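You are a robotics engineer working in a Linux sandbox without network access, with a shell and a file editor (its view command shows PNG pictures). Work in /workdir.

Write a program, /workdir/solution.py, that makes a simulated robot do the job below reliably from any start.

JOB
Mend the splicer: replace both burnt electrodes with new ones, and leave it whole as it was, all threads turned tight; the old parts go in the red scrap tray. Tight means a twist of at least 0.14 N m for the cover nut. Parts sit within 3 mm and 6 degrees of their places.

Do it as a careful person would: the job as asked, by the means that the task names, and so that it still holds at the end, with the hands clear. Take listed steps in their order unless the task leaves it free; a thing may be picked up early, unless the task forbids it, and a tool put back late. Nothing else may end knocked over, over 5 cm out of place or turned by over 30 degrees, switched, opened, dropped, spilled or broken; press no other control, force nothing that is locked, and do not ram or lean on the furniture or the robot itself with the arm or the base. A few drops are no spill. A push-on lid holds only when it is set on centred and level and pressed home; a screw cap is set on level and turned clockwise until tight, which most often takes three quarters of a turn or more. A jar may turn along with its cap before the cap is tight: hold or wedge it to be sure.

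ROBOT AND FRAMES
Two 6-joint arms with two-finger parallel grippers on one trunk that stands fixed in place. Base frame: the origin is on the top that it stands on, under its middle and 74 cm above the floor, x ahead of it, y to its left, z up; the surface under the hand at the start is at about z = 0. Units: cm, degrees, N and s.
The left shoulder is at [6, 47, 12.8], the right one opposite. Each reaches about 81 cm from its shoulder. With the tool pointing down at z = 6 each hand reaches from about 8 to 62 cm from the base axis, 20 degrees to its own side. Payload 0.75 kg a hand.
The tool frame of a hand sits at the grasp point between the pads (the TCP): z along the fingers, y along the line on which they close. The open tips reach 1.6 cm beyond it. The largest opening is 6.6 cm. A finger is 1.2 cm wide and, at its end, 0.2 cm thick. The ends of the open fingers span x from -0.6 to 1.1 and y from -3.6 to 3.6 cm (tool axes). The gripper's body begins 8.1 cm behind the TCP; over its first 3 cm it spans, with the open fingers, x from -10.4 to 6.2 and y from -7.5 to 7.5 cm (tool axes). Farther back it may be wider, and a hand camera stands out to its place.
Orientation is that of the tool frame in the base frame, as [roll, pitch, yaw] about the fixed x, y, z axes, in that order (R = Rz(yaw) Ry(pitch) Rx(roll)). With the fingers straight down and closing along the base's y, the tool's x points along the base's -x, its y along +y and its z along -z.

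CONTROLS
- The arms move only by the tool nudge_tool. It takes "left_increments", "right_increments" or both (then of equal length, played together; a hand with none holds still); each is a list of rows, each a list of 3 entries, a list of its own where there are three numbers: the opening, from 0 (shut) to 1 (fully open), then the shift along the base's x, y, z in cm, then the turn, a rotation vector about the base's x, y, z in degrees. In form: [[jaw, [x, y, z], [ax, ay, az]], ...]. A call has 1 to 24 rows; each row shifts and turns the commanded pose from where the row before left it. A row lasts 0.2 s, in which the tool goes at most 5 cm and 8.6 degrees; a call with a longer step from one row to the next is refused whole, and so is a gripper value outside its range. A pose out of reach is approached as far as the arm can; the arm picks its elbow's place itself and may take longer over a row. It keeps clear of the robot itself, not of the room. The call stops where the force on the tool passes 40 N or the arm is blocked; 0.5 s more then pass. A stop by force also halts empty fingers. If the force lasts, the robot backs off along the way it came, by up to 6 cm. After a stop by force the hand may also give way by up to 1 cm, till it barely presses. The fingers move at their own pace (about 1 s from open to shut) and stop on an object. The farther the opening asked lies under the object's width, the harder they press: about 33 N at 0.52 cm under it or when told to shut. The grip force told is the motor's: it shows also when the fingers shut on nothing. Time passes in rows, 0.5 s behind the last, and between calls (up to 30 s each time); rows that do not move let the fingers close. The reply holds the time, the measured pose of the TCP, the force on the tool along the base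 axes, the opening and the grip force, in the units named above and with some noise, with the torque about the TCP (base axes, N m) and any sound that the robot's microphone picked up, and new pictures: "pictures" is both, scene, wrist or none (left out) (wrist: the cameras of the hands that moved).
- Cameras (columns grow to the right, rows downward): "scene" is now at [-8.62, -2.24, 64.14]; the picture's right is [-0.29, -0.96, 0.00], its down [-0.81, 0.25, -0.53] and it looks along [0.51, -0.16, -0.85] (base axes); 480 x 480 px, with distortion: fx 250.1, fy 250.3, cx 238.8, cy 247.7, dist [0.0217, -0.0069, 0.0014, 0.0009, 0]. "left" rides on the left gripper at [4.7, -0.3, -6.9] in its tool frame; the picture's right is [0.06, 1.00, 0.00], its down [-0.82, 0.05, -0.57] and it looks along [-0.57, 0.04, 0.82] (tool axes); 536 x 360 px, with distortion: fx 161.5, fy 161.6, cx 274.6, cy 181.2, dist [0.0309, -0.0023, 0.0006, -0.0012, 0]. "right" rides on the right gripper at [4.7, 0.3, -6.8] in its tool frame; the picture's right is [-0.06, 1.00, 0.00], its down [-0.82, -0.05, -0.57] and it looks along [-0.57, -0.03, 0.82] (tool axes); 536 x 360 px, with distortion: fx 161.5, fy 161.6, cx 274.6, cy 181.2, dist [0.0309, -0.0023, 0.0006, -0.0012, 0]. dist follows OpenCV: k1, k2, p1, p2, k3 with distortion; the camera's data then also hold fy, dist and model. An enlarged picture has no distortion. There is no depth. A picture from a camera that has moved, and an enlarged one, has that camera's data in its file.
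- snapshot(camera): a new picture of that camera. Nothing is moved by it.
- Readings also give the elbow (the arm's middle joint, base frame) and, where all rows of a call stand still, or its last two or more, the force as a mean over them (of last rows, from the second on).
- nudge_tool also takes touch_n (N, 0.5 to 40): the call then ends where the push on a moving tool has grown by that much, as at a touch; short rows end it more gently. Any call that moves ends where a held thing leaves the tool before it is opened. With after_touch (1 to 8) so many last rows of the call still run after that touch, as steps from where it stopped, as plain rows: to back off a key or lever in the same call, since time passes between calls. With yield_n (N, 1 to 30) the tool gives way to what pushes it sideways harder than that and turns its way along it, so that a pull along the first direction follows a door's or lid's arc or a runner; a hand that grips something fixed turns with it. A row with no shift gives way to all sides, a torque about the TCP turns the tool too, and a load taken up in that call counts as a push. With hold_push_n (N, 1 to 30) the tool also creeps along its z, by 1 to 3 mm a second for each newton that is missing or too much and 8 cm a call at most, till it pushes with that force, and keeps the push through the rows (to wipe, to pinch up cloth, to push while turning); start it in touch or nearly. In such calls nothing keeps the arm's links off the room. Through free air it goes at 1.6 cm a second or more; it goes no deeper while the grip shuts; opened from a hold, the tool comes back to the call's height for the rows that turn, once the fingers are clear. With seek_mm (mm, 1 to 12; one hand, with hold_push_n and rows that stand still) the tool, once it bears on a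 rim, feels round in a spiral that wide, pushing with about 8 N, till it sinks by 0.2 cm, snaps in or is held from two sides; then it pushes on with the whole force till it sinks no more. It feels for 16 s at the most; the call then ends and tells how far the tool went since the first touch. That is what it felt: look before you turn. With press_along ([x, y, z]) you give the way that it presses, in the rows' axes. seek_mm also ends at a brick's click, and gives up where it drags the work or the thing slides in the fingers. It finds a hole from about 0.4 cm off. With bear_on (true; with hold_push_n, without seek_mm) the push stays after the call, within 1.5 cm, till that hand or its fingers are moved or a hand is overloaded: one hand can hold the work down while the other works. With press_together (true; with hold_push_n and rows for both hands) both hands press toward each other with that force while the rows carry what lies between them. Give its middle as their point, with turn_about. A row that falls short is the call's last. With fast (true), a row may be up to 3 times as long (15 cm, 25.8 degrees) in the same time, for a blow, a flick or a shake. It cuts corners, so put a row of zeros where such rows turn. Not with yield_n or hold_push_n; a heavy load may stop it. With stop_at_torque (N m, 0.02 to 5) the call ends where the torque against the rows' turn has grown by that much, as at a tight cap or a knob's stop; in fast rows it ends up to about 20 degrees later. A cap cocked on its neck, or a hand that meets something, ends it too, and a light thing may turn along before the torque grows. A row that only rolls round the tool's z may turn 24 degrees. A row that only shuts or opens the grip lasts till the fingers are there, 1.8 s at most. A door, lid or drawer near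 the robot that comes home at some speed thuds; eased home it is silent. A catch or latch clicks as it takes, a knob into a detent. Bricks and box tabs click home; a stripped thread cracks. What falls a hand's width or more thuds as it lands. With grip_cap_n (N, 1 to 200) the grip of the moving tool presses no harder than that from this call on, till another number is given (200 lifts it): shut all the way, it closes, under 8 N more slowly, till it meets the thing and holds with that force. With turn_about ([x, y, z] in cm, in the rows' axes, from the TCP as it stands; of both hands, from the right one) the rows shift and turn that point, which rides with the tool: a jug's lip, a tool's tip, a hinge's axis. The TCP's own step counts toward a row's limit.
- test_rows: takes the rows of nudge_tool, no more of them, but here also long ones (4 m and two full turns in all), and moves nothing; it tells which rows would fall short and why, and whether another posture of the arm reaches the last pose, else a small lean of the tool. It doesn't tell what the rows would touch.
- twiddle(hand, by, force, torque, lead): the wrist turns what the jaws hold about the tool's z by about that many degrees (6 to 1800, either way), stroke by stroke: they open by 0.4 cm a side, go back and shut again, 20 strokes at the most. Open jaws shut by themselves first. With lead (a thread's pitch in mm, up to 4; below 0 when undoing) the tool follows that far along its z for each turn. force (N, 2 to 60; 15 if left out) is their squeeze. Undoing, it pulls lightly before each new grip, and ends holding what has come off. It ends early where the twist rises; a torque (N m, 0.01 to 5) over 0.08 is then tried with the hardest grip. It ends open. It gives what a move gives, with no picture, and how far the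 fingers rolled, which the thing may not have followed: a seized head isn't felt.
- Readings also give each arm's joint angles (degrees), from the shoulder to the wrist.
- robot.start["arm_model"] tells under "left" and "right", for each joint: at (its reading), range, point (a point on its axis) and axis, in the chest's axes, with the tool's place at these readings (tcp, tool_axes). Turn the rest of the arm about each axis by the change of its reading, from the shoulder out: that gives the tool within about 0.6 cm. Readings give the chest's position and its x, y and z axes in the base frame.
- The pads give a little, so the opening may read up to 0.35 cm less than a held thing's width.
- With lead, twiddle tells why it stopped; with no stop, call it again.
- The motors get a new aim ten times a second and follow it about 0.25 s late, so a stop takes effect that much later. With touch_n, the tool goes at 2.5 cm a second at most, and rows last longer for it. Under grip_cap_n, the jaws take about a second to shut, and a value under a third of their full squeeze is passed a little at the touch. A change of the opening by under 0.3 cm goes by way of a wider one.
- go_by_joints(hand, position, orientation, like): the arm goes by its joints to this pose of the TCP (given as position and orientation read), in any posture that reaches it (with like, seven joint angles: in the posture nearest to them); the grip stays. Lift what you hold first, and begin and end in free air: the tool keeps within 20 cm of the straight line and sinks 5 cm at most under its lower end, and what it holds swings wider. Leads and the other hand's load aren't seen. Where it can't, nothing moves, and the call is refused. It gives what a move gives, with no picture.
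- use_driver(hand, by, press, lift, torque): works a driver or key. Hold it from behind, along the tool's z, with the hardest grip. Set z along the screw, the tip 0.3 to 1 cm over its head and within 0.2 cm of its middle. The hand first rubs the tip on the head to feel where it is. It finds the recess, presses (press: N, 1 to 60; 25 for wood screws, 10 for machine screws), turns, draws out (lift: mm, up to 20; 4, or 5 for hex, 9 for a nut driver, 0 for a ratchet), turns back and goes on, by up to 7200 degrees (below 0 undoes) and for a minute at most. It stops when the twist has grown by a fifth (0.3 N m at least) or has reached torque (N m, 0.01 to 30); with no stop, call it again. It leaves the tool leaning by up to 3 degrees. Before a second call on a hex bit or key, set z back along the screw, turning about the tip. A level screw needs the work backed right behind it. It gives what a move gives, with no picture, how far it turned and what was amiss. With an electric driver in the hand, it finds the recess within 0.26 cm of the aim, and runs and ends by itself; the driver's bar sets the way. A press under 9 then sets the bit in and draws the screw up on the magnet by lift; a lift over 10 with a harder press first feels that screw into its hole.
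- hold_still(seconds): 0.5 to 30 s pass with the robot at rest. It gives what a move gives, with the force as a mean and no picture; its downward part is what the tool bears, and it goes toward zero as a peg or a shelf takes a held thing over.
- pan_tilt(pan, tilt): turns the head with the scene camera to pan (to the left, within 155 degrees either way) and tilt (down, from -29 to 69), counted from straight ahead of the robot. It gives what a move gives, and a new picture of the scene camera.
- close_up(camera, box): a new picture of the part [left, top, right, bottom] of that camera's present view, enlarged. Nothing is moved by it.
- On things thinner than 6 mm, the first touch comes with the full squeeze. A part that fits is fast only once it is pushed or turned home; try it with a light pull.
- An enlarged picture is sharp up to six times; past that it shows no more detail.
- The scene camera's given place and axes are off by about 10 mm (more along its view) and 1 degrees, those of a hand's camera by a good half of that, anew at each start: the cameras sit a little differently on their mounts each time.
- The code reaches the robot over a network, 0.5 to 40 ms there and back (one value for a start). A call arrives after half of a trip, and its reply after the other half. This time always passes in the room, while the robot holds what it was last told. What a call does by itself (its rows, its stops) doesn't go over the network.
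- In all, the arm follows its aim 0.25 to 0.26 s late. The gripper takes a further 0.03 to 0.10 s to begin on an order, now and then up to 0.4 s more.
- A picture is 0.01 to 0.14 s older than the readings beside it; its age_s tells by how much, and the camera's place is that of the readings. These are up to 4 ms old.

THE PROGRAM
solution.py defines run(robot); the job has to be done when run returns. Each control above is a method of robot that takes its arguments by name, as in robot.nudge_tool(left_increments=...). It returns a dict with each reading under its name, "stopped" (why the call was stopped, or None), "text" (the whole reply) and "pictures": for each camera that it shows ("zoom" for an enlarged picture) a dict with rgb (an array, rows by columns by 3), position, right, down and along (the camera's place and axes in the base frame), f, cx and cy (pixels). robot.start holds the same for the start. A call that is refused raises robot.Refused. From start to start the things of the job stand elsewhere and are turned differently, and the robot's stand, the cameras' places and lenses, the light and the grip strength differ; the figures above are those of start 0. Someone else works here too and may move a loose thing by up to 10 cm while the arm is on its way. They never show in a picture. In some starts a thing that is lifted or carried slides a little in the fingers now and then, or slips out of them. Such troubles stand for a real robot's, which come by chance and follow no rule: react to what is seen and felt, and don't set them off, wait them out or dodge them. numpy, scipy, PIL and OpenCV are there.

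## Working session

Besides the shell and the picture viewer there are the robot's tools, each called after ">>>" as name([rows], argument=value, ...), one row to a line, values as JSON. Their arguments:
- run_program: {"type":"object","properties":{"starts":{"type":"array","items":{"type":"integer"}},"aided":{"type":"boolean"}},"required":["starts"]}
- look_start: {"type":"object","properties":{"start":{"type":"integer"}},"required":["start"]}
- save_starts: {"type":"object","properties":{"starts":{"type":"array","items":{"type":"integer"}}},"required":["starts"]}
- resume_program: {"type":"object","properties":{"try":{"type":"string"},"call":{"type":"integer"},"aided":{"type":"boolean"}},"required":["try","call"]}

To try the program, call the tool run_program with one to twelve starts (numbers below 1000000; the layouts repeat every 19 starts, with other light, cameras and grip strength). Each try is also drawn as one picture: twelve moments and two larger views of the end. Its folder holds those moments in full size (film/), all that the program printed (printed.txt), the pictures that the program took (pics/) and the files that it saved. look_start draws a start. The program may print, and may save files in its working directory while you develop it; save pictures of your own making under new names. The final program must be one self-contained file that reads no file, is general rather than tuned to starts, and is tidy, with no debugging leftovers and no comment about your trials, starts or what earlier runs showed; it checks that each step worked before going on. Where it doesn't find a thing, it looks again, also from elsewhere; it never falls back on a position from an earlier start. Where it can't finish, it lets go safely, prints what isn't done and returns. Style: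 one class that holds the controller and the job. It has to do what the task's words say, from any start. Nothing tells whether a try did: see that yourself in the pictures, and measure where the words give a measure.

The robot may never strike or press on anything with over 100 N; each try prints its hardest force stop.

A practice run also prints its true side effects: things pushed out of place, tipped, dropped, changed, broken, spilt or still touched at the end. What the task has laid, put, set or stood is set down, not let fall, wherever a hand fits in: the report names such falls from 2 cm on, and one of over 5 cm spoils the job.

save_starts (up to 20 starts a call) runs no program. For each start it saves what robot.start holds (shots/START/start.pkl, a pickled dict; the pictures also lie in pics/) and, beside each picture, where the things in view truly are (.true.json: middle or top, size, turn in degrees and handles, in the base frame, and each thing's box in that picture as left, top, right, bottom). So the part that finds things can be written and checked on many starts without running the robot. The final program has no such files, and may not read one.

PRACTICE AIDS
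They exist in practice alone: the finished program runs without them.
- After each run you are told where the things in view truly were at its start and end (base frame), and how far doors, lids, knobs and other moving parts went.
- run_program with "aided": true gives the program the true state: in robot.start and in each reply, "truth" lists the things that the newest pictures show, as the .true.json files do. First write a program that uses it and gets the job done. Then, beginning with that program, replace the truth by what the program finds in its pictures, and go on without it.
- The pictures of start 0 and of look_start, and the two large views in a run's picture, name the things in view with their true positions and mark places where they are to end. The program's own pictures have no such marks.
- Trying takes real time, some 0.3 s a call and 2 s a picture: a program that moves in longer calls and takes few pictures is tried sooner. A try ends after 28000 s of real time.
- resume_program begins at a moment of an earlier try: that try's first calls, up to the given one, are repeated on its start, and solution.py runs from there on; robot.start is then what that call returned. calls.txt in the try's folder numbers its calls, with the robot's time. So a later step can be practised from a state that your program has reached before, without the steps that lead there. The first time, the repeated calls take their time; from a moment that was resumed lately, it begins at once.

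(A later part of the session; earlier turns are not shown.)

```bash
cd /workdir; ls; cat src/a_vision.py
```

```text
__pycache__
ctl.py
ctl_old.py
dbg.py
dev.py
ex.py
kin.py
lib.py
models.py
mont.py
pics
plot.py
runs
shots
solution.py
src
start0
t1.py
t10.py
t11.py
t12.py
t13.py
t14.py
t2.py
t3.py
t4.py
t5.py
t6.py
t7.py
t8.py
t9.py
vis.py
"""Mends a fusion splicer: takes it apart, swaps its two electrodes and puts it together again.

Every thing is a set of convex solids whose edges are fitted to the pictures. The head camera finds the things,
the hand cameras guide each grip and each fit. Lengths are in cm; poses are 4 x 4 matrices.
"""
from types import SimpleNamespace as NS

import cv2
import numpy as np
from scipy.spatial import ConvexHull
from scipy.spatial.transform import Rotation as Rot


# ---------------------------------------------------------------- poses and solids

def pose(p=(0, 0, 0), R=np.eye(3)):
    p, R = np.asarray(p, float), np.asarray(R, float)
    T = np.zeros(np.broadcast_shapes(p.shape[:-1], R.shape[:-2]) + (4, 4))
    T[..., :3, :3], T[..., :3, 3], T[..., 3, 3] = R, p, 1
    return T


def turn(vector):
    vector = np.asarray(vector, float)
    return Rot.from_rotvec(vector.reshape(-1, 3)).as_matrix().reshape(vector.shape + (3,))


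def about(axis, angle):
    return turn(np.multiply.outer(angle, np.eye(3)[axis]))


def at(x=0.0, y=0.0, z=0.0, yaw=0.0):
    """A level pose; the yaw is in degrees."""
    return pose(np.stack(np.broadcast_arrays(x, y, z), -1), about(2, np.radians(yaw)))


def heading(T):
    return np.degrees(np.arctan2(T[..., 1, 0], T[..., 0, 0]))


def levelled(T, z=None):
    return at(T[0, 3], T[1, 3], T[2, 3] if z is None else z, heading(T))


def inv(T):
    return np.linalg.inv(T)


def apply(T, P):
    return np.asarray(P, float) @ T[:3, :3].T + T[:3, 3]


def gap(A, B):
    """The shift and the turn that lead from pose A to pose B, along the base axes."""
    return np.r_[B[:3, 3] - A[:3, 3], Rot.from_matrix(B[:3, :3] @ A[:3, :3].T).as_rotvec()]


def apart(A, B):
    return float(np.hypot(*(A[:2, 3] - B[:2, 3])))


def blend(A, B, part):
    d = np.multiply.outer(part, gap(A, B))
    return pose(A[:3, 3] + d[..., :3], turn(d[..., 3:]) @ A[:3, :3])


def moved(T, pivot, delta):
    """T shifted by delta[:3] and turned by delta[3:] about the pivot, all in its own axes."""
    R = turn(delta[3:])
    return T @ pose(delta[:3] + pivot - R @ pivot, R)


def solid(points, colour=(0, 0, 0), weight=1.0):
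    """A convex body: its corners, its face planes, its edges, and how much these count in a fit."""
    points = np.array(points, float)
    hull = ConvexHull(points)
    planes, face = [], []
    for equation in hull.equations:
        same = [k for k, plane in enumerate(planes) if np.abs(plane - equation).max() < 1e-4]
        face.append(same[0] if same else len(planes))
        if not same:
            planes.append(equation)
    edges = {tuple(sorted(np.delete(corners, k))) + tuple(sorted((face[t], face[n])))
             for t, corners in enumerate(hull.simplices) for k, n in enumerate(hull.neighbors[t])
             if face[t] != face[n]}
    return NS(points=points, planes=np.array(planes), edges=np.array(sorted(edges)),
              colour=np.array(colour, float), weight=weight)


def box(x, y, z, colour=(0, 0, 0), weight=1.0):
    """A box between two bounds along each axis; a single number stands for both its signs."""
    x, y, z = ((-bounds, bounds) if np.isscalar(bounds) else bounds for bounds in (x, y, z))
    return solid([(a, b, c) for a in x for b in y for c in z], colour, weight)


def lathe(x, y, rings, colour=(0, 0, 0), weight=1.0, sides=8):
    angles = np.arange(sides) * 2 * np.pi / sides
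    return solid([(x + r * np.cos(a), y + r * np.sin(a), z) for r, z in rings for a in angles], colour, weight)


def placed(model, T):
    return [NS(**{**vars(s), 'points': apply(T, s.points), 'planes': s.planes @ inv(T)}) for s in model]


def wireframe(model, spacing):
    """Points along all edges of a model."""
    ends = np.vstack([s.points[s.edges[:, :2]] for s in model])
    points = np.vstack([np.linspace(a, b, int(np.linalg.norm(b - a) / spacing) + 2) for a, b in ends])
    return np.unique(points.round(2), axis=0)


def distance(points, solids):
    """For each point a lower bound of its distance from the solids; below zero inside one."""
    nearest = np.full(points.shape[:-1], 99.0, np.float32)
    flat = points.reshape(-1, 3).T.astype(np.float32)
    for s in solids:
        planes = s.planes.astype(np.float32)
        nearest = np.minimum(nearest, (planes[:, :3] @ flat + planes[:, 3:]).max(0).reshape(nearest.shape))
    return nearest


# ---------------------------------------------------------------- fitting a model to a picture

def features(rgb):
    """Log brightness and two hues that do not depend on the brightness."""
    r, g, b = np.moveaxis(np.asarray(rgb, np.float32), -1, 0)
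    total = r + g + b + 45
    return np.stack([np.log(total), 3 * (r - g) / total, 3 * ((r + g) / 2 - b) / total], -1)


def make_view(picture):
    rgb = np.ascontiguousarray(picture['rgb']).astype(np.float32)
    axes = Rot.from_matrix(np.c_[picture['right'], picture['down'], picture['along']]).as_matrix()
    return NS(rgb=rgb, f=float(picture['f']), c=np.array([picture['cx'], picture['cy']], float),
              size=np.array(rgb.shape[1::-1]), T=pose(picture['position'], axes), fingers=[])


def project(view, P):
    """Pixels of points in the camera's frame."""
    return view.c + view.f * P[..., :2] / np.maximum(P[..., 2:], 0.1)


def pixels(view, P):
    """Pixels of points in the base frame."""
    return project(view, apply(inv(view.T), P))


def rays(view, uv):
    uv = np.asarray(uv, float)
    return np.concatenate([(uv - view.c) / view.f, np.ones(uv.shape[:-1] + (1,))], -1)


def sample(image, uv, border=cv2.BORDER_REPLICATE):
    uv = np.ascontiguousarray(uv, np.float32)
    return cv2.remap(image, uv[..., 0], uv[..., 1], cv2.INTER_LINEAR, borderMode=border)


def cast(scene, directions):
    """Where rays from the camera meet (model, pose) pairs: depth, body, how level its face is; and the bodies."""
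    bodies = [(s, T) for model, T in scene for s in model]
    depth = np.full(len(directions), np.inf)
    index = np.full(len(directions), -1)
    up = np.ones(len(directions))
    for k, (s, T) in enumerate(bodies):
        normals = s.planes[:, :3] @ T[:3, :3].T
        rate = normals @ directions.T
        t = (normals @ T[:3, 3] - s.planes[:, 3])[:, None] / np.where(np.abs(rate) < 1e-9, 1e-9, rate)
        entering = np.where(rate < 0, t, -np.inf)
        near, far = entering.max(0), np.where(rate >= 0, t, np.inf).min(0)
        hit = (near < far) & (near > 0) & (near < depth)
        depth[hit], index[hit] = near[hit], k
        up[hit] = s.planes[entering[:, hit].argmax(0), 2]
    return depth, index, up, [s for s, _ in bodies]


def outline(view, model, T, others, backdrop, spacing=5.0):
    """Points on the model's visible edges, with the change of colour expected across each; None if too few."""
    eye = inv(T)[:3, 3]
    ends, owner = [], []
    for k, s in enumerate(model):
        front = s.planes[:, :3] @ eye + s.planes[:, 3] > 0
        a, b = s.edges[:, 2], s.edges[:, 3]
        sharp = (s.planes[a, :3] * s.planes[b, :3]).sum(1) < 0.6
        shown = s.edges[((front[a] != front[b]) | (front[a] & sharp)) & (s.weight > 0), :2]
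        ends.append(s.points[shown])
        owner += [k] * len(shown)
    ends = np.vstack(ends)
    seen = apply(T, ends)
    tangent = np.diff(project(view, seen), axis=1)[:, 0]
    length = np.linalg.norm(tangent, axis=1)
    count = np.where(seen[..., 2].min(1) > 0.5, np.clip(np.round(length / spacing), length > 2, 120), 0).astype(int)
    edge = np.repeat(np.arange(len(ends)), count)
    along = (np.arange(len(edge)) - (np.cumsum(count) - count)[edge] + 0.5) / count[edge]
    P = ends[edge, 0] + along[:, None] * (ends[edge, 1] - ends[edge, 0])
    uv = project(view, apply(T, P))
    inside = ((uv > 4) & (uv < view.size - 5)).all(1)
    P, uv, edge = P[inside], uv[inside], edge[inside]
    normal, owner = tangent[edge, ::-1] * [1, -1] / length[edge, None], np.array(owner, int)[edge]
    probes = uv + np.array([-2.2, -0.6, 0.6, 2.2])[:, None, None] * normal
    depth, index, up, bodies = cast([(model, T)] + others, rays(view, probes).reshape(-1, 3))
    depth, index, up = (x.reshape(4, -1) for x in (depth, index, up))
    colours = np.array([s.colour for s in bodies] + [backdrop], float)[index]
    shaded = features(colours * (0.55 + 0.45 * np.clip(up, 0, 1))[..., None])
    change = shaded[2] - shaded[1]
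    trust = np.where(np.linalg.norm(change[:, 1:], axis=1) > 0.4, 0.3, 1.0)
    change[:, 0] *= trust
    strength = np.linalg.norm(change, axis=1)
    plain = np.maximum(np.abs(shaded[0] - shaded[1]).max(1), np.abs(shaded[3] - shaded[2]).max(1)) < 0.25
    keep = (depth[1:3] > apply(T, P)[:, 2] - 0.25).all(0) & (index[1:3] == owner).any(0) & plain & (strength > 0.2)
    if keep.sum() < 12:
        return None
    weight = np.array([s.weight for s in model])[owner] * np.where((colours[1] == colours[2]).all(1), 0.35, 1.0)
    direction = change / np.maximum(strength, 1e-6)[:, None]
    direction[:, 0] *= trust
    return NS(P=P[keep], normal=normal[keep], direction=direction[keep], strength=strength[keep], weight=weight[keep])


def agreement(edges, change):
    """How well measured changes of colour (one row for each edge point) match the expected ones."""
    got = (change * edges.direction[:, None]).sum(-1) / np.minimum(edges.strength, 1.0)[:, None]
    return np.clip(2.2 * got, -0.3, 1.0)


def find_steps(view, edges, uv, reach):
    """Along each edge normal: the places of colour steps and how well each matches."""
    offsets = np.arange(-reach - 3, reach + 3.01, 0.5)
    line = uv[:, None] + offsets[None, :, None] * edges.normal[:, None]
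    side = edges.normal[:, None, ::-1] * [1, -1]
    profile = sum(sample(view.rgb, line + k * side) for k in (-1.5, -0.5, 0.5, 1.5)) / 4
    slope = np.linalg.norm(profile[:, 4:] + profile[:, 3:-1] - profile[:, 1:-3] - profile[:, :-4], axis=2)
    left, mid, right = slope[:, 3:-5], slope[:, 4:-4], slope[:, 5:-3]
    feat = features(profile)
    match = agreement(edges, feat[:, 11:-1] - feat[:, 1:-11])
    match = np.where((mid >= left) & (mid > right) & (match > 0.2), match, 0)
    shift = 0.25 * (left - right) / np.minimum(left - 2 * mid + right, -1e-6)
    return offsets[6:-6] + np.clip(shift, -0.25, 0.25), match


def refine(view, edges, T, prior, pivot, sigma, reach):
    """Robust least squares of the edge points onto the colour steps, under a prior on the pose."""
    uv = project(view, apply(T, edges.P))
    places, match = find_steps(view, edges, uv, reach)
    rows = np.arange(len(uv))
    for width in np.geomspace(max(reach / 2, 1.0), 0.8, 6):
        Q = apply(T, edges.P)
        now = ((project(view, Q) - uv) * edges.normal).sum(1)
        best = (match / (1 + ((places - now[:, None]) / width) ** 2)).argmax(1)
        error = places[rows, best] - now
        w = edges.weight * match[rows, best] / (1 + (error / width) ** 2) ** 2 / (2 * width ** 2)
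        pull = np.c_[edges.normal, -(edges.normal * Q[:, :2]).sum(1) / Q[:, 2]] * (view.f / Q[:, 2:]) @ T[:3, :3]
        J = np.c_[pull, np.cross(edges.P - pivot, pull)]
        D = inv(prior) @ T
        off = np.r_[apply(D, pivot) - pivot, Rot.from_matrix(D[:3, :3]).as_rotvec()]
        step = np.linalg.solve((J.T * w) @ J + np.diag(sigma ** -2), (J.T * w) @ error - off / sigma ** 2)
        T = moved(T, pivot, step)
    good = (match[rows, best] > 0) & (np.abs(error) < 1.3)
    return NS(T=T, edges=edges, good=good, quality=float(edges.weight @ good / edges.weight.sum()),
              doubt=float(((off / sigma) ** 2).sum()))


def search(view, edges, T, pivot, sigma):
    """A few poses around T at which the edge points meet the expected colours best."""
    rng = np.random.default_rng(0)
    pick = rng.permutation(len(edges.P))[:220]
    few = NS(**{key: value[pick] for key, value in vars(edges).items()})
    per_cm = view.f / apply(T, few.P)[:, 2].mean()
    centres, scale = np.zeros((1, 6)), 1.0
    for _ in range(3):
        blur = float(np.clip(0.25 * scale * per_cm * sigma[:3].max(), 1.2, 5.0))
        feat = features(cv2.GaussianBlur(view.rgb, (0, 0), 0.6 * blur))
        deltas = centres[rng.integers(len(centres), size=1200)] + 1.3 * scale * sigma * rng.normal(size=(1200, 6))
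        deltas[:len(centres)] = centres
        P = ((few.P - pivot) @ turn(deltas[:, 3:]).swapaxes(1, 2)).swapaxes(0, 1) + pivot + deltas[:, :3]
        uv = project(view, apply(T, P))
        step = (1 + blur) * few.normal[:, None]
        score = few.weight @ agreement(few, sample(feat, uv + step) - sample(feat, uv - step)) / few.weight.sum()
        score -= 0.004 * ((deltas / sigma) ** 2).sum(1)
        centres, scale = deltas[np.argsort(-score)[:12]], 0.4 * scale
    return [moved(T, pivot, delta) for delta in centres[[0, 4, 9]]]


def fit(view, model, prior, others, spread, pivot, backdrop):
    """The model's pose near the prior, and the share of its edges that the picture confirms.

    Poses are in the base frame. The spread is that of the prior: across and up (cm), tilt and yaw (degrees).
    """
    across, up, tilt, yaw = spread
    sigma, pivot = np.r_[across, across, up, np.radians([tilt, tilt, yaw])], np.array(pivot, float)
    into_camera = inv(view.T)
    start, others = into_camera @ prior, [(other, into_camera @ T) for other, T in others]
    edges = outline(view, model, start, others, backdrop)
    if edges is None:
        return NS(T=prior, quality=0.0, doubt=0.0)
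    starts = [start] + search(view, edges, start, pivot, sigma)
    result = max((refine(view, edges, T, start, pivot, sigma, 6) for T in starts), key=merit)
    for reach in (5, 3):
        edges = outline(view, model, result.T, others, backdrop, 4.0)
        if edges is None:
            return NS(T=prior, quality=0.0, doubt=0.0)
        result = refine(view, edges, result.T, start, pivot, sigma, reach)
    result.T = view.T @ result.T
    return result


def merit(result):
    return result.quality - 0.004 * result.doubt


# ---------------------------------------------------------------- finding things by their colour

def chart(view, image, centre, half, step):
    """A one-channel image of the view, redrawn on a level square round the centre; and its cells' places."""
    ticks = np.arange(-half, half + step / 2, step)
    places = np.stack(np.broadcast_arrays(ticks[:, None], ticks, 0.0), -1) + centre
    return sample(image.astype(np.float32), pixels(view, places), cv2.BORDER_CONSTANT), places


def mat_mask(view):
    _, red, yellow = np.moveaxis(features(cv2.GaussianBlur(view.rgb, (0, 0), 0.7)), -1, 0)
    return (red < -0.3) & (red > -1.15) & (np.abs(yellow) < 0.45)


def likeness(view, colour):
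    """For each pixel how like the colour it is: by hue, and for a grey or white also by brightness."""
    feat, wanted = features(view.rgb), features(colour)
    like = np.exp(-((feat[..., 1:] - wanted[1:]) ** 2).sum(-1) / 0.18)
    return like if np.abs(wanted[1:]).max() > 0.2 else like * view.rgb.min(-1) / 255


def blobs(view, cue, centre, half, count):
    """The places round the centre that stand out most as patches of the cue's colour and size."""
    step = cue.size / 6
    like, places = chart(view, likeness(view, cue.colour), centre, half + cue.size, step)
    score = cv2.GaussianBlur(like, (0, 0), 2) - cv2.GaussianBlur(like, (0, 0), 5)
    peaks = (score == cv2.dilate(score, np.ones((7, 7)))) & (score > 0.01)
    peaks &= np.linalg.norm(places - centre, axis=-1) < half
    return places[peaks][np.argsort(-score[peaks])[:count]]


def silhouette_fit(view, model, weights, middle):
    """The level pose near the middle at which the model's silhouette covers the largest sum of the weights."""
    small = cv2.resize(weights.astype(np.float32), None, fx=0.5, fy=0.5, interpolation=cv2.INTER_AREA)

    def covered(x):
        mask = np.zeros(small.shape, np.uint8)
        for s in model:
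            uv = pixels(view, apply(at(x[0], x[1], 0, x[2]), s.points)) / 2
            cv2.fillConvexPoly(mask, cv2.convexHull(np.int32(8 * np.clip(uv, -2000, 2000))), 1, shift=3)
        return float(small[mask > 0].sum())

    def climb(x, sizes):
        score = covered(x)
        for size in sizes:
            for step in np.tile(np.vstack([np.eye(3), -np.eye(3)]) * [size, size, 3 * size], (3, 1)):
                while (better := covered(x + step)) > score:
                    x, score = x + step, better
        return score, tuple(x)

    rough = sorted((climb(np.r_[middle[:2], yaw], (4, 2)) for yaw in range(0, 360, 30)), reverse=True)
    _, (x, y, yaw) = max(climb(np.array(x), (1, 0.5, 0.25)) for _, x in rough[:4])
    return at(x, y, 0, yaw)
```

```bash
cd /workdir; cat src/b_things.py; cat lib.py; cat t14.py
```

```text
# ---------------------------------------------------------------- the things

MAT, GREY, DARK, PLATE, BLACK = (65, 160, 115), (160, 163, 165), (62, 62, 64), (88, 88, 88), (30, 32, 30)
BLUE, BRASS, GREEN, ORANGE, RED = (55, 90, 210), (235, 190, 50), (20, 160, 50), (235, 140, 55), (200, 45, 45)
WHITE, CREAM, STEEL, BROWN, SOOT = (245, 245, 240), (190, 190, 180), (185, 185, 185), (170, 105, 70), (50, 35, 30)
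DECK_HEIGHT = 10.0
TRAY_FLOOR = 0.4
DOWN = np.diag([-1.0, 1.0, -1.0])
TIPS = np.array([0.3, 0.0, 1.6])


def tips(x, y, z, yaw):
    """The upright tool's pose with the middle between its finger tips at this place."""
    return at(x, y, z, yaw) @ pose(R=DOWN) @ pose(-TIPS)


def fingers(width):
    corners = ((0.5, 0, 1.6), (0.5, 0.153, 1.6), (2.38, 0.508, -3.4), (1.4, 2.43, -3.4))
    return [solid([(TIPS[0] + a * x, side * (width / 2 + y), z) for a in (-1, 1) for x, y, z in corners], BLACK)
            for side in (-1, 1)]


def thing(name, model, colour, size, height, turns, bulk=None, **more):
    """A thing on the table. It is found by a patch of this colour, size and height, and looks the same after
    turns degrees; the hand keeps clear of its bulk."""
    bulk = bulk or [solid(np.vstack([s.points for s in model]))]
    radius = max(np.hypot(*s.points[:, :2].T).max() for s in bulk)
    return NS(name=name, model=model, bulk=bulk, radius=radius, turns=turns, T=None, seated=False,
              cue=NS(colour=colour, size=size, height=height), pivot=(0, 0, height), **more)


def make_splicer():
    """The body, with its origin in the middle of the deck, the guide pins at -x and the studs at +x."""
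    model = [box(7, 7, (-DECK_HEIGHT, 0), GREY, 0), box(4.9, 4.5, (0, 0.02), PLATE)]
    for s in (-1, 1):
        model += [box((s * 2.27, s * 4.6), 0.9, (0, 0.8), BLUE), box((s * 0.4, s * 1.7), 0.42, (0, 0.55), WHITE),
                  box((s * 5.25, s * 5.6), 5.2, (0, 0.47), DARK), box(5.6, (s * 4.85, s * 5.2), (0, 0.47), DARK),
                  lathe(1.8, s * 2.7, [(0.3, 0), (0.3, 2.0), (0.2, 2.22)], STEEL, 0),
                  lathe(-1.8, s * 2.7, [(0.25, 0), (0.25, 2.4), (0.15, 2.6)], STEEL, 0)]
        for a in (-1, 1):
            model += [box((a * 0.7, a * 0.9), (s * 1.6, s * 3.8), (0, 0.3), BRASS),
                      box(0.9, (s * 2.7 + a * 0.9, s * 2.7 + a * 1.1), (0, 0.3), BRASS),
                      lathe(s * 6.6, a * 6.6, [(0.85, -DECK_HEIGHT), (0.85, -0.6)], ORANGE, 0)]
    return thing('splicer', model, BLUE, 7.0, 0.8, 180, [box(7.5, 7.5, (-DECK_HEIGHT, 0.8)), box(2.1, 3, (0, 2.6))])


def make_tray():
    rim = [(a * x, b * y) for a in (-1, 1) for b in (-1, 1) for x, y in ((6, 3.6), (5.74, 4.24), (5.1, 4.5))]
    return thing('scrap tray', [solid([(x, y, z) for x, y in rim for z in (0, 2.5)], RED)], RED, 10.0, 1.5, 180)


def make_holder():
    return thing('electrode holder', [box(4, 3.6, (0, 0.6), CREAM)], WHITE, 7.5, 0.6, 180, [box(4, 3.6, (0, 0.8))])


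def make_leaflet():
    board = solid([(x, y + thick, z) for x in (-21, 21) for y, z in ((-9.65, 0), (3.6, 26.5)) for thick in (0, 0.3)])
    return thing('leaflet', [board, box(17, 9.65, (0, 0.3))], WHITE, 30.0, 13.0, 360)


def make_pole():
    rings = [[(3.6, 0), (3.6, 0.01)], [(5.8, 0), (5.8, 2.5)]]
    foot, plate = (lathe(0, 0, ring) for ring in rings)
    return [solid(np.vstack([foot.points, foot.points + [-24, 0, 55]])), plate]


def part(name, model, colour, size, height, turns, seat, grasps, opening, width, entry, squeeze=200, bulk=None):
    """A part of the splicer. Its seat is given in the splicer's frame and its grasps in its own. The fingers come
    with this opening and hold it at this width; it meets its guides when it is entry above its seat."""
    return thing(name, model, colour, size, height, turns, bulk, seat=seat, grasps=grasps, opening=opening,
                 width=width, entry=entry, squeeze=squeeze)


def make_hood():
    model = [box(5.2, 4.8, (0, 4.5), (85, 85, 85)), box(2.52, 0.7, (4.5, 5.75), ORANGE)]
    return part('wind hood', model, ORANGE, 2.6, 5.75, 180, at(), [tips(0, 0, 4.75, yaw) for yaw in (0, 180)],
                3.4, 1.32, 0.6, bulk=model)


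def make_bridge():
    model = [box((-2.5, -1.1), 3.6, (0, 0.95), GREEN), box((-1.1, 0.58), 0.7, (0.2, 0.95), GREEN)]
    bridge = part('mirror bridge', model, GREEN, 3.0, 0.95, 360, at(z=1.7),
                  [tips(-0.25, 0, 0.2, yaw) for yaw in (0, 180)], 2.6, 1.28, 0.9)
    bridge.pivot = (-1.4, 0, 0.95)
    return bridge


def make_nut(side):
    model = [lathe(0, 0, [(1.015, 1.77), (1.015, 1.8)], (225, 225, 225), sides=16),
             lathe(0, 0, [(1.09, 0.8), (1.09, 1.55), (1.0, 1.77)], (100, 100, 100), 0, 16),
             lathe(0, 0, [(0.75, 0), (0.75, 0.8)], (100, 100, 100), 0)]
    grasps = [at(yaw=yaw) @ tips(-TIPS[0], 0, 0.88, 0) for yaw in range(0, 360, 30)]
    return part('cover nut', model, STEEL, 2.0, 1.8, 0, at(1.8, side * 2.7, 1.7), grasps, 3.3, 2.04, 0.55,
                bulk=[lathe(0, 0, [(1.15, 0), (1.15, 1.8)])])


def make_cover(side):
    model = [box((s * 0.97, s * 2.68), 1.1, (0, 1.7), BRASS) for s in (-1, 1)] + [box(0.97, 1.1, (1.3, 1.7), BRASS)]
    return part('electrode cover', model, BRASS, 3.2, 1.7, 180, at(0, side * 2.7, 0, 90 - 90 * side),
                [tips(0, 0, 0.8, yaw) for yaw in (90, -90)], 6.6, 5.22, 2.6)


def make_electrode(name, side, block, needle):
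    point = [(r * np.cos(a), y, 0.62 + r * np.sin(a))
             for a in np.arange(6) * np.pi / 3 for r, y in ((0.09, -0.8), (0.09, -2.05), (0.04, -2.4))]
    model = [box(0.6, 0.8, (0, 1.2), block), solid(point, needle)]
    return part(name, model, block, 1.5, 1.2, 360, at(0, side * 2.7, 0, 90 - 90 * side),
                [tips(0, 0, 0.88, yaw) for yaw in (0, 180)], 2.3, 1.51, 0.6, squeeze=20, bulk=model)


import glob,pickle,time,json
for _f in sorted(glob.glob('/workdir/src/[a-d]_*.py')): exec(compile(open(_f).read(),_f,'exec'))
np.set_printoptions(precision=2,suppress=True,linewidth=200)
def six(T): return np.r_[T[:3,3],Rot.from_matrix(T[:3,:3]).as_rotvec(degrees=True)]
def load(f):
    v=pickle.load(open(f,'rb'))
    if hasattr(v,'jpg'): v.rgb=cv2.imdecode(v.jpg,1)[...,::-1]
    v.rgb=np.ascontiguousarray(v.rgb).astype(np.float32)
    if not hasattr(v,'fingers'): v.fingers=[]
    return v
def draw(v,res,k=1,im=None):
    if im is None: im=cv2.resize(v.rgb.astype(np.uint8),None,fx=k,fy=k,interpolation=cv2.INTER_CUBIC)
    if getattr(res,'edges',None) is not None:
        uv=pixels(v,apply(res.T,res.edges.P))
        for p,g in zip(uv,res.good): cv2.circle(im,tuple(int(a*8) for a in (p+.5)*k-.5),7,(0,255,255) if g else (255,0,0),-1,16,3)
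    return im
def wire(v,model,T,k=1,im=None,col=(255,0,255)):
    if im is None: im=cv2.resize(v.rgb.astype(np.uint8),None,fx=k,fy=k,interpolation=cv2.INTER_CUBIC)
    for s in model:
        uv=np.clip((pixels(v,apply(T,s.points))+.5)*k-.5,-5000,5000)
        for i,j,_,_ in s.edges: cv2.line(im,tuple(int(a*8) for a in uv[i]),tuple(int(a*8) for a in uv[j]),col,1,16,3)
    return im
def sheet(ims,cols,out,w=None):
    if w: ims=[cv2.resize(i,(w,int(w*i.shape[0]/i.shape[1])),interpolation=cv2.INTER_AREA) for i in ims]
    H=max(i.shape[0] for i in ims);W=max(i.shape[1] for i in ims)
    ims=[np.pad(i,((0,H-i.shape[0]),(0,W-i.shape[1]),(0,0))) for i in ims]
    while len(ims)%cols: ims.append(ims[0]*0)
    cv2.imwrite(out,np.vstack([np.hstack(ims[i:i+cols]) for i in range(0,len(ims),cols)])[...,::-1])
def truth(layout):
    T={}
    for f in glob.glob(f'/workdir/shots/{layout}/pics/*.true.json')+glob.glob(f'/workdir/runs/02[56]_start{layout+19}/*.pkl'):
        if f.endswith('pkl'): j=pickle.load(open(f,'rb')).truth or []
        else: j=json.load(open(f)); j=j if isinstance(j,list) else j.get('things',j)
        for t in j:
            if 'centre' in t: T[(t['name'],tuple(t['centre']))]=t
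    out={}
    for (n,_),t in T.items(): out.setdefault(n,[]).append(t)
    return out
from lib import *
def nominal(h):
    sg=1 if h=='left' else -1
    return pose([4.7,-.3*sg,-6.8],Rot.from_matrix(np.array([[.06*sg,.998,0],[-.817,.049*sg,-.575],[-.574,.035*sg,.818]]).T).as_matrix())
for d in sorted(glob.glob('runs/02[56]_start*'))[::2]:
    for h in('left','right'):
        o=[]
        for w in(44,15):
            v=load(f'{d}/f_{h}_{w}.pkl');v.T=nominal(h)
            r=fit(v,fingers(w/10),np.eye(4),[],(.4,.4,.6,.6),TIPS,GREY);o.append('%.2f %s %s'%(r.quality,apply(r.T,TIPS)-TIPS,six(r.T)[3:]))
        print(d[-2:],h[0],' | '.join(o))
from types import SimpleNamespace
for n in('a0','h2','h3'):
    v=load(f'runs/024_start0/{n}.pkl');v.T=inv(v.hand[1]);r=fit(v,fingers(v.width),np.eye(4),[],(.4,.4,.6,.6),TIPS,GREY);print('%.2f'%r.quality,apply(r.T,TIPS)-TIPS,six(r.T)[3:])
```

```bash
cd /workdir; cat ctl.py; cat ex.py
```

```text
from models import *
JOINTS = [0, 1, 3, 4, 5, 6]
OPENING = 6.6


def chain_of(model, chest):
    axes = np.array(model['axis'])[JOINTS]
    return NS(at=np.radians(model['at'])[JOINTS], limits=np.radians(model['range'])[JOINTS],
              points=np.array(model['point'])[JOINTS] + chest, axes=axes / np.linalg.norm(axes, axis=1)[:, None],
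              tool=pose(np.add(model['tcp'], chest), Rot.from_matrix(np.transpose(model['tool_axes'])).as_matrix()))


def forward(chain, q):
    """The tool's pose, its Jacobian and a point on each joint's axis."""
    T, points, axes = np.eye(4), [], []
    for point, axis, R in zip(chain.points, chain.axes, turn(chain.axes * (q - chain.at)[:, None])):
        points.append(apply(T, point))
        axes.append(T[:3, :3] @ axis)
        T = T @ pose(point - R @ point, R)
    T = T @ chain.tool
    return T, np.vstack([np.cross(axes, T[:3, 3] - points).T, np.transpose(axes)]), np.array(points)


def gap(A, B):
    """The shift and the turn that lead from pose A to pose B, along the base axes."""
    return np.r_[B[:3, 3] - A[:3, 3], Rot.from_matrix(B[:3, :3] @ A[:3, :3].T).as_rotvec()]


def inverse(chain, T, q):
    """The joint angles near q that give the pose T, or None."""
    q = np.array(q, float)
    for _ in range(40):
        now, J, _ = forward(chain, q)
        step = np.linalg.solve(J.T @ J + 1e-4 * np.eye(6), J.T @ gap(now, T))
        if np.abs(step).max() < 1e-5:
            return q if (np.abs(q - chain.limits.mean(1)) < np.ptp(chain.limits, axis=1) / 2 - 0.02).all() else None
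        q += step * min(1, 0.4 / np.abs(step).max())
    return None


def blend(A, B, part):
    d = gap(A, B) * part
    return pose(A[:3, 3] + d[:3], turn(d[3:]) @ A[:3, :3])


def shifted(T, d):
    return pose(d) @ T


DOWN = np.diag([-1.0, 1.0, -1.0])


def dead_band(chain, q):
    """The middle and half the width of the range in which each joint's aim may lie without moving it."""
    reach = np.hypot(*(forward(chain, q)[0][:2, 3] - chain.points[0, :2]))
    return (np.radians([0, -0.021 * reach, -0.5, 0, 0, 0]),
            np.radians([0.12, 0.1 + 0.015 * reach, 0.47, 0.18, 0.3, 0.13]))


def bearing(arm, p):
    """The turn about the vertical that leads from the base's x to the direction in which the arm reaches p."""
    x, y = p[:2] - arm.chain.points[0, :2]
    return turn([0, 0, np.arctan2(y, x)])


def leaned(arm, T, sign=1):
    """The tool's true pose from the one that is read (sign 1), or the other way (sign -1)."""
    return pose(T[:3, 3], turn(sign * bearing(arm, T[:3, 3]) @ arm.lean) @ T[:3, :3])


class Ctl:
    def __init__(self, robot):
        self.robot = robot
        start = robot.start
        self.arms = {name: NS(name=name, chain=chain_of(start['arm_model'][name], start['chest position']),
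                              jaw=min(1.0, start[name + '_gripper_width'] / OPENING), aim=None,
                              eye=inv(nominal(name)), lean=np.zeros(3))
                     for name in ('left', 'right')}
        self.absorb(start)

    def absorb(self, reply):
        self.reply = reply
        for name, arm in self.arms.items():
            arm.read = pose(reply[name + '_position'],
                            Rot.from_euler('xyz', reply[name + '_orientation'], degrees=True).as_matrix())
            arm.T = leaned(arm, arm.read)
            rough = np.radians(reply[name + '_joint angles'])[JOINTS]
            fine = inverse(arm.chain, arm.read, rough)
            arm.q = rough if fine is None or np.abs(fine - rough).max() > 0.02 else fine
            arm.width = reply[name + '_gripper_width']
            arm.force = np.array(reply[name + '_ft_force'])
            arm.torque = np.array(reply[name + '_torque'])
        return reply

    def synchronise(self, arm):
        """Gives the arm an absolute aim at the place where it rests, so that the aim is known from here on."""
        arm.aim = arm.q + dead_band(arm.chain, arm.q)[0]
        T = forward(arm.chain, arm.aim)[0]
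        self.absorb(self.robot.go_by_joints(
            hand=arm.name, position=T[:3, 3].tolist(), like=np.insert(np.degrees(arm.q), 2, 0).tolist(),
            orientation=Rot.from_matrix(T[:3, :3]).as_euler('xyz', degrees=True).tolist()))

    def send(self, arm, aims, **options):
        """Sends the arm through these aims (joint angles); False if it was stopped."""
        rows, last = [], forward(arm.chain, arm.aim)[0]
        for aim in aims:
            T = forward(arm.chain, aim)[0]
            d, last = gap(last, T), T
            shift, angle = np.linalg.norm(d[:3]), np.degrees(np.linalg.norm(d[3:]))
            rolling = shift < 1e-3 and np.linalg.norm(np.cross(d[3:], T[:3, 2])) < 1e-4
            n = int(max(shift / 4.8, angle / (23 if rolling else 8.4))) + 1
            rows += [[float(arm.jaw), (d[:3] / n).tolist(), np.degrees(d[3:] / n).tolist()]] * n
        for first in range(0, len(rows), 24):
            reply = self.absorb(self.robot.nudge_tool(**{arm.name + '_increments': rows[first:first + 24]}, **options))
            if reply['stopped']:
                arm.aim = arm.q
                return False
        arm.aim = aims[-1]
        return True

    def follow(self, arm, path, **options):
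        """Moves through these joint angles, leading each joint by its dead band."""
        path = np.vstack([arm.q, path])
        steps = np.diff(path, axis=0)
        sides = np.sign(steps) * (np.ptp(path, axis=0) > np.radians(0.04))
        aims = []
        for q, side in zip(path, np.vstack([0.8 * sides[0], sides])):
            middle, band = dead_band(arm.chain, q)
            aims.append(q + middle + side * band)
        return self.send(arm, aims, **options)

    def line(self, arm, goal, step=2.0, **options):
        d = gap(arm.T, goal)
        n = int(max(np.linalg.norm(d[:3]) / step, np.degrees(np.linalg.norm(d[3:])) / 7.0)) + 1
        path, q = [], arm.q
        for k in range(n):
            q = inverse(arm.chain, leaned(arm, blend(arm.T, goal, (k + 1) / n), -1), q)
            path.append(q)
        return self.follow(arm, path, **options)

    def relax(self, arm):
        """Sets each joint's aim to the middle of its dead band, where it neither pushes nor creeps."""
        return self.send(arm, [arm.q + dead_band(arm.chain, arm.q)[0]])

    def roll(self, arm, degrees, rate=22.0, **options):
        """Turns the hand about its own axis, anticlockwise as seen from above."""
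        n = int(abs(degrees) / rate) + 1
        step = np.r_[np.zeros(5), np.radians(degrees) / n * np.sign(forward(arm.chain, arm.q)[1][5, 5])]
        return self.send(arm, [arm.aim + (k + 1) * step for k in range(n)], **options)

    def settle(self, arm, goal, point=(0, 0, 1.6), across=0.07, high=0.15, tries=6):
        """Brings a point that rides with the tool to where it lies when the tool is at the goal."""
        for k in range(tries + 1):
            error = apply(goal, point) - apply(arm.T, point)
            tilt = np.degrees(np.linalg.norm(gap(arm.T, goal)[3:]))
            if self.verbose: print('   settle', k, error, round(tilt, 2))
            if np.hypot(*error[:2]) < across and abs(error[2]) < high and tilt < 0.8:
                return True
            if k < tries:
                self.line(arm, goal)
        return False

    def lower(self, arm, goal, step=0.45):
        """Goes to the goal in short stages, and stops where the tool lags behind; how far it is then left short."""
        start, way = arm.T, goal[:3, 3] - arm.T[:3, 3]
        length = np.linalg.norm(way)
        n = int(length / step) + 1
        for k in range(1, n + 1):
            stage = blend(start, goal, k / n)
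            self.line(arm, stage, step=0.25)
            if self.verbose: print('   lower', k, stage[:3, 3] - arm.T[:3, 3], arm.force)
            if (stage[:3, 3] - arm.T[:3, 3]) @ way / length > 0.25:
                break
        self.relax(arm)
        return (goal[:3, 3] - arm.T[:3, 3]) @ way / length

    def grip(self, arm, width, **options):
        arm.jaw = float(np.clip(width / OPENING, 0, 1))
        return self.send(arm, [arm.aim], **options)

    def look(self, arm, box=(140, 40, 408, 220)):
        reply = self.robot.close_up(camera=arm.name, box=list(box))
        view = make_view(reply['pictures']['zoom'])
        view.truth = reply.get('truth')
        view.T = leaned(arm, view.T @ inv(nominal(arm.name))) @ inv(arm.eye)
        view.hand = (fingers(arm.width), arm.eye)
        return view

    def level(self, arm, view, T):
        """Corrects the arm's lean by a thing that stands level, seen at T in the camera's frame; its pose."""
        up = (view.T @ T)[:3, 2]
        change = np.cross(up, [0, 0, 1])
        arm.lean += bearing(arm, arm.T[:3, 3]).T @ change
        view.T = pose(arm.T[:3, 3], turn(change)) @ pose(-arm.T[:3, 3]) @ view.T
        arm.T = leaned(arm, arm.read)
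        return view.T @ T
from ctl import *
import pickle
from PIL import Image
np.set_printoptions(precision=2,suppress=True,linewidth=200)
def six(T): return np.r_[T[:3,3],Rot.from_matrix(T[:3,:3]).as_rotvec(degrees=True)]
class Ex(Ctl):
    verbose=True
    def __init__(s,robot):
        super().__init__(robot)
        for h in s.arms:
            if robot.start[h+'_gripper_force']>5: s.arms[h].jaw=0
        for h,dl in(('left',[.47,-.32,.22,.41,-.64,-.06]),('right',[.35,-.34,-.17,.48,-1.22,-.31])):
            s.arms[h].eye=moved(inv(nominal(h)),np.array([0,0,1.6]),np.r_[dl[:3],np.radians(dl[3:])])
            s.arms[h].eye=moved(s.arms[h].eye,np.array([0,0,1.6]),np.r_[-PAD_X,0,0,0,np.radians(.8),0])
    def shot(s,arm,name,box=(140,40,408,220)):
        v=s.look(arm,box); v.width=arm.width; v.tool=arm.T; pickle.dump(v,open(name+'.pkl','wb')); Image.fromarray(v.rgb.astype(np.uint8)).save(name+'.png'); return v
    def anchor(s,arm,model,S,name,sig=.2):
        v=s.shot(arm,name)
        r=fit(v,model,inv(v.T)@S,[v.hand],[sig]*3+[sig*4]*3,MAT,[0,0,3]); S2=s.level(arm,v,r.T)
        print(name,'q %.2f'%r.quality,six(S2),'tool in S',six(inv(S2)@arm.T@pose([PAD_X,0,1.6],DOWN)))
        assert r.quality>.55
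        return S2
    def truth(s,*names):
        for t in s.robot.close_up(camera='scene',box=[0,0,480,480])['truth']:
            if any(n in t['name'] for n in names): print('   T',t['name'],t.get('centre'),t['yaw'],t.get('tilt'))
    def show(s,arm,tag=''):
        l=s.reply;h=arm.name
        print(tag,l['t'],l[h+'_position'],l[h+'_orientation'],'F',l[h+'_ft_force'],'T',l[h+'_torque'],'w',l[h+'_gripper_width'],l[h+'_gripper_force'],l['stopped'] or '')
def tips(x,y,z,yaw,padx=PAD_X):
    "tool pose with the middle of the finger tips there"
    return pose([x,y,z],yawed(yaw)@DOWN)@pose([-padx,0,-1.6])

def both(c,a,name,base,S,model,P,sig,pivot=(0,0,.8)):
    v=c.shot(a,name);iv=inv(v.T)
    r=fit(v,base,iv@S,[v.hand,(model,iv@P)],[.15]*3+[.6]*3,MAT,[0,0,3])
    p=fit(v,model,iv@P,[v.hand,(base,r.T)],sig,MAT,pivot);S=c.level(a,v,r.T);P=v.T@p.T
    print(name,'q %.2f %.2f'%(r.quality,p.quality),'S',six(S)[[0,1,2,5]],'part in S',six(inv(S)@P),'w',a.width)
    return S,P
def table(c,a,name,model,P,sig,pivot=(0,0,.8)):
    v=c.shot(a,name);p=fit(v,model,inv(v.T)@P,[v.hand],sig,MAT,pivot);P=v.T@p.T
    print(name,'q %.2f'%p.quality,six(P),'in hand',six(inv(a.T@pose([PAD_X,0,1.6],DOWN))@P),'w',a.width);return P
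```

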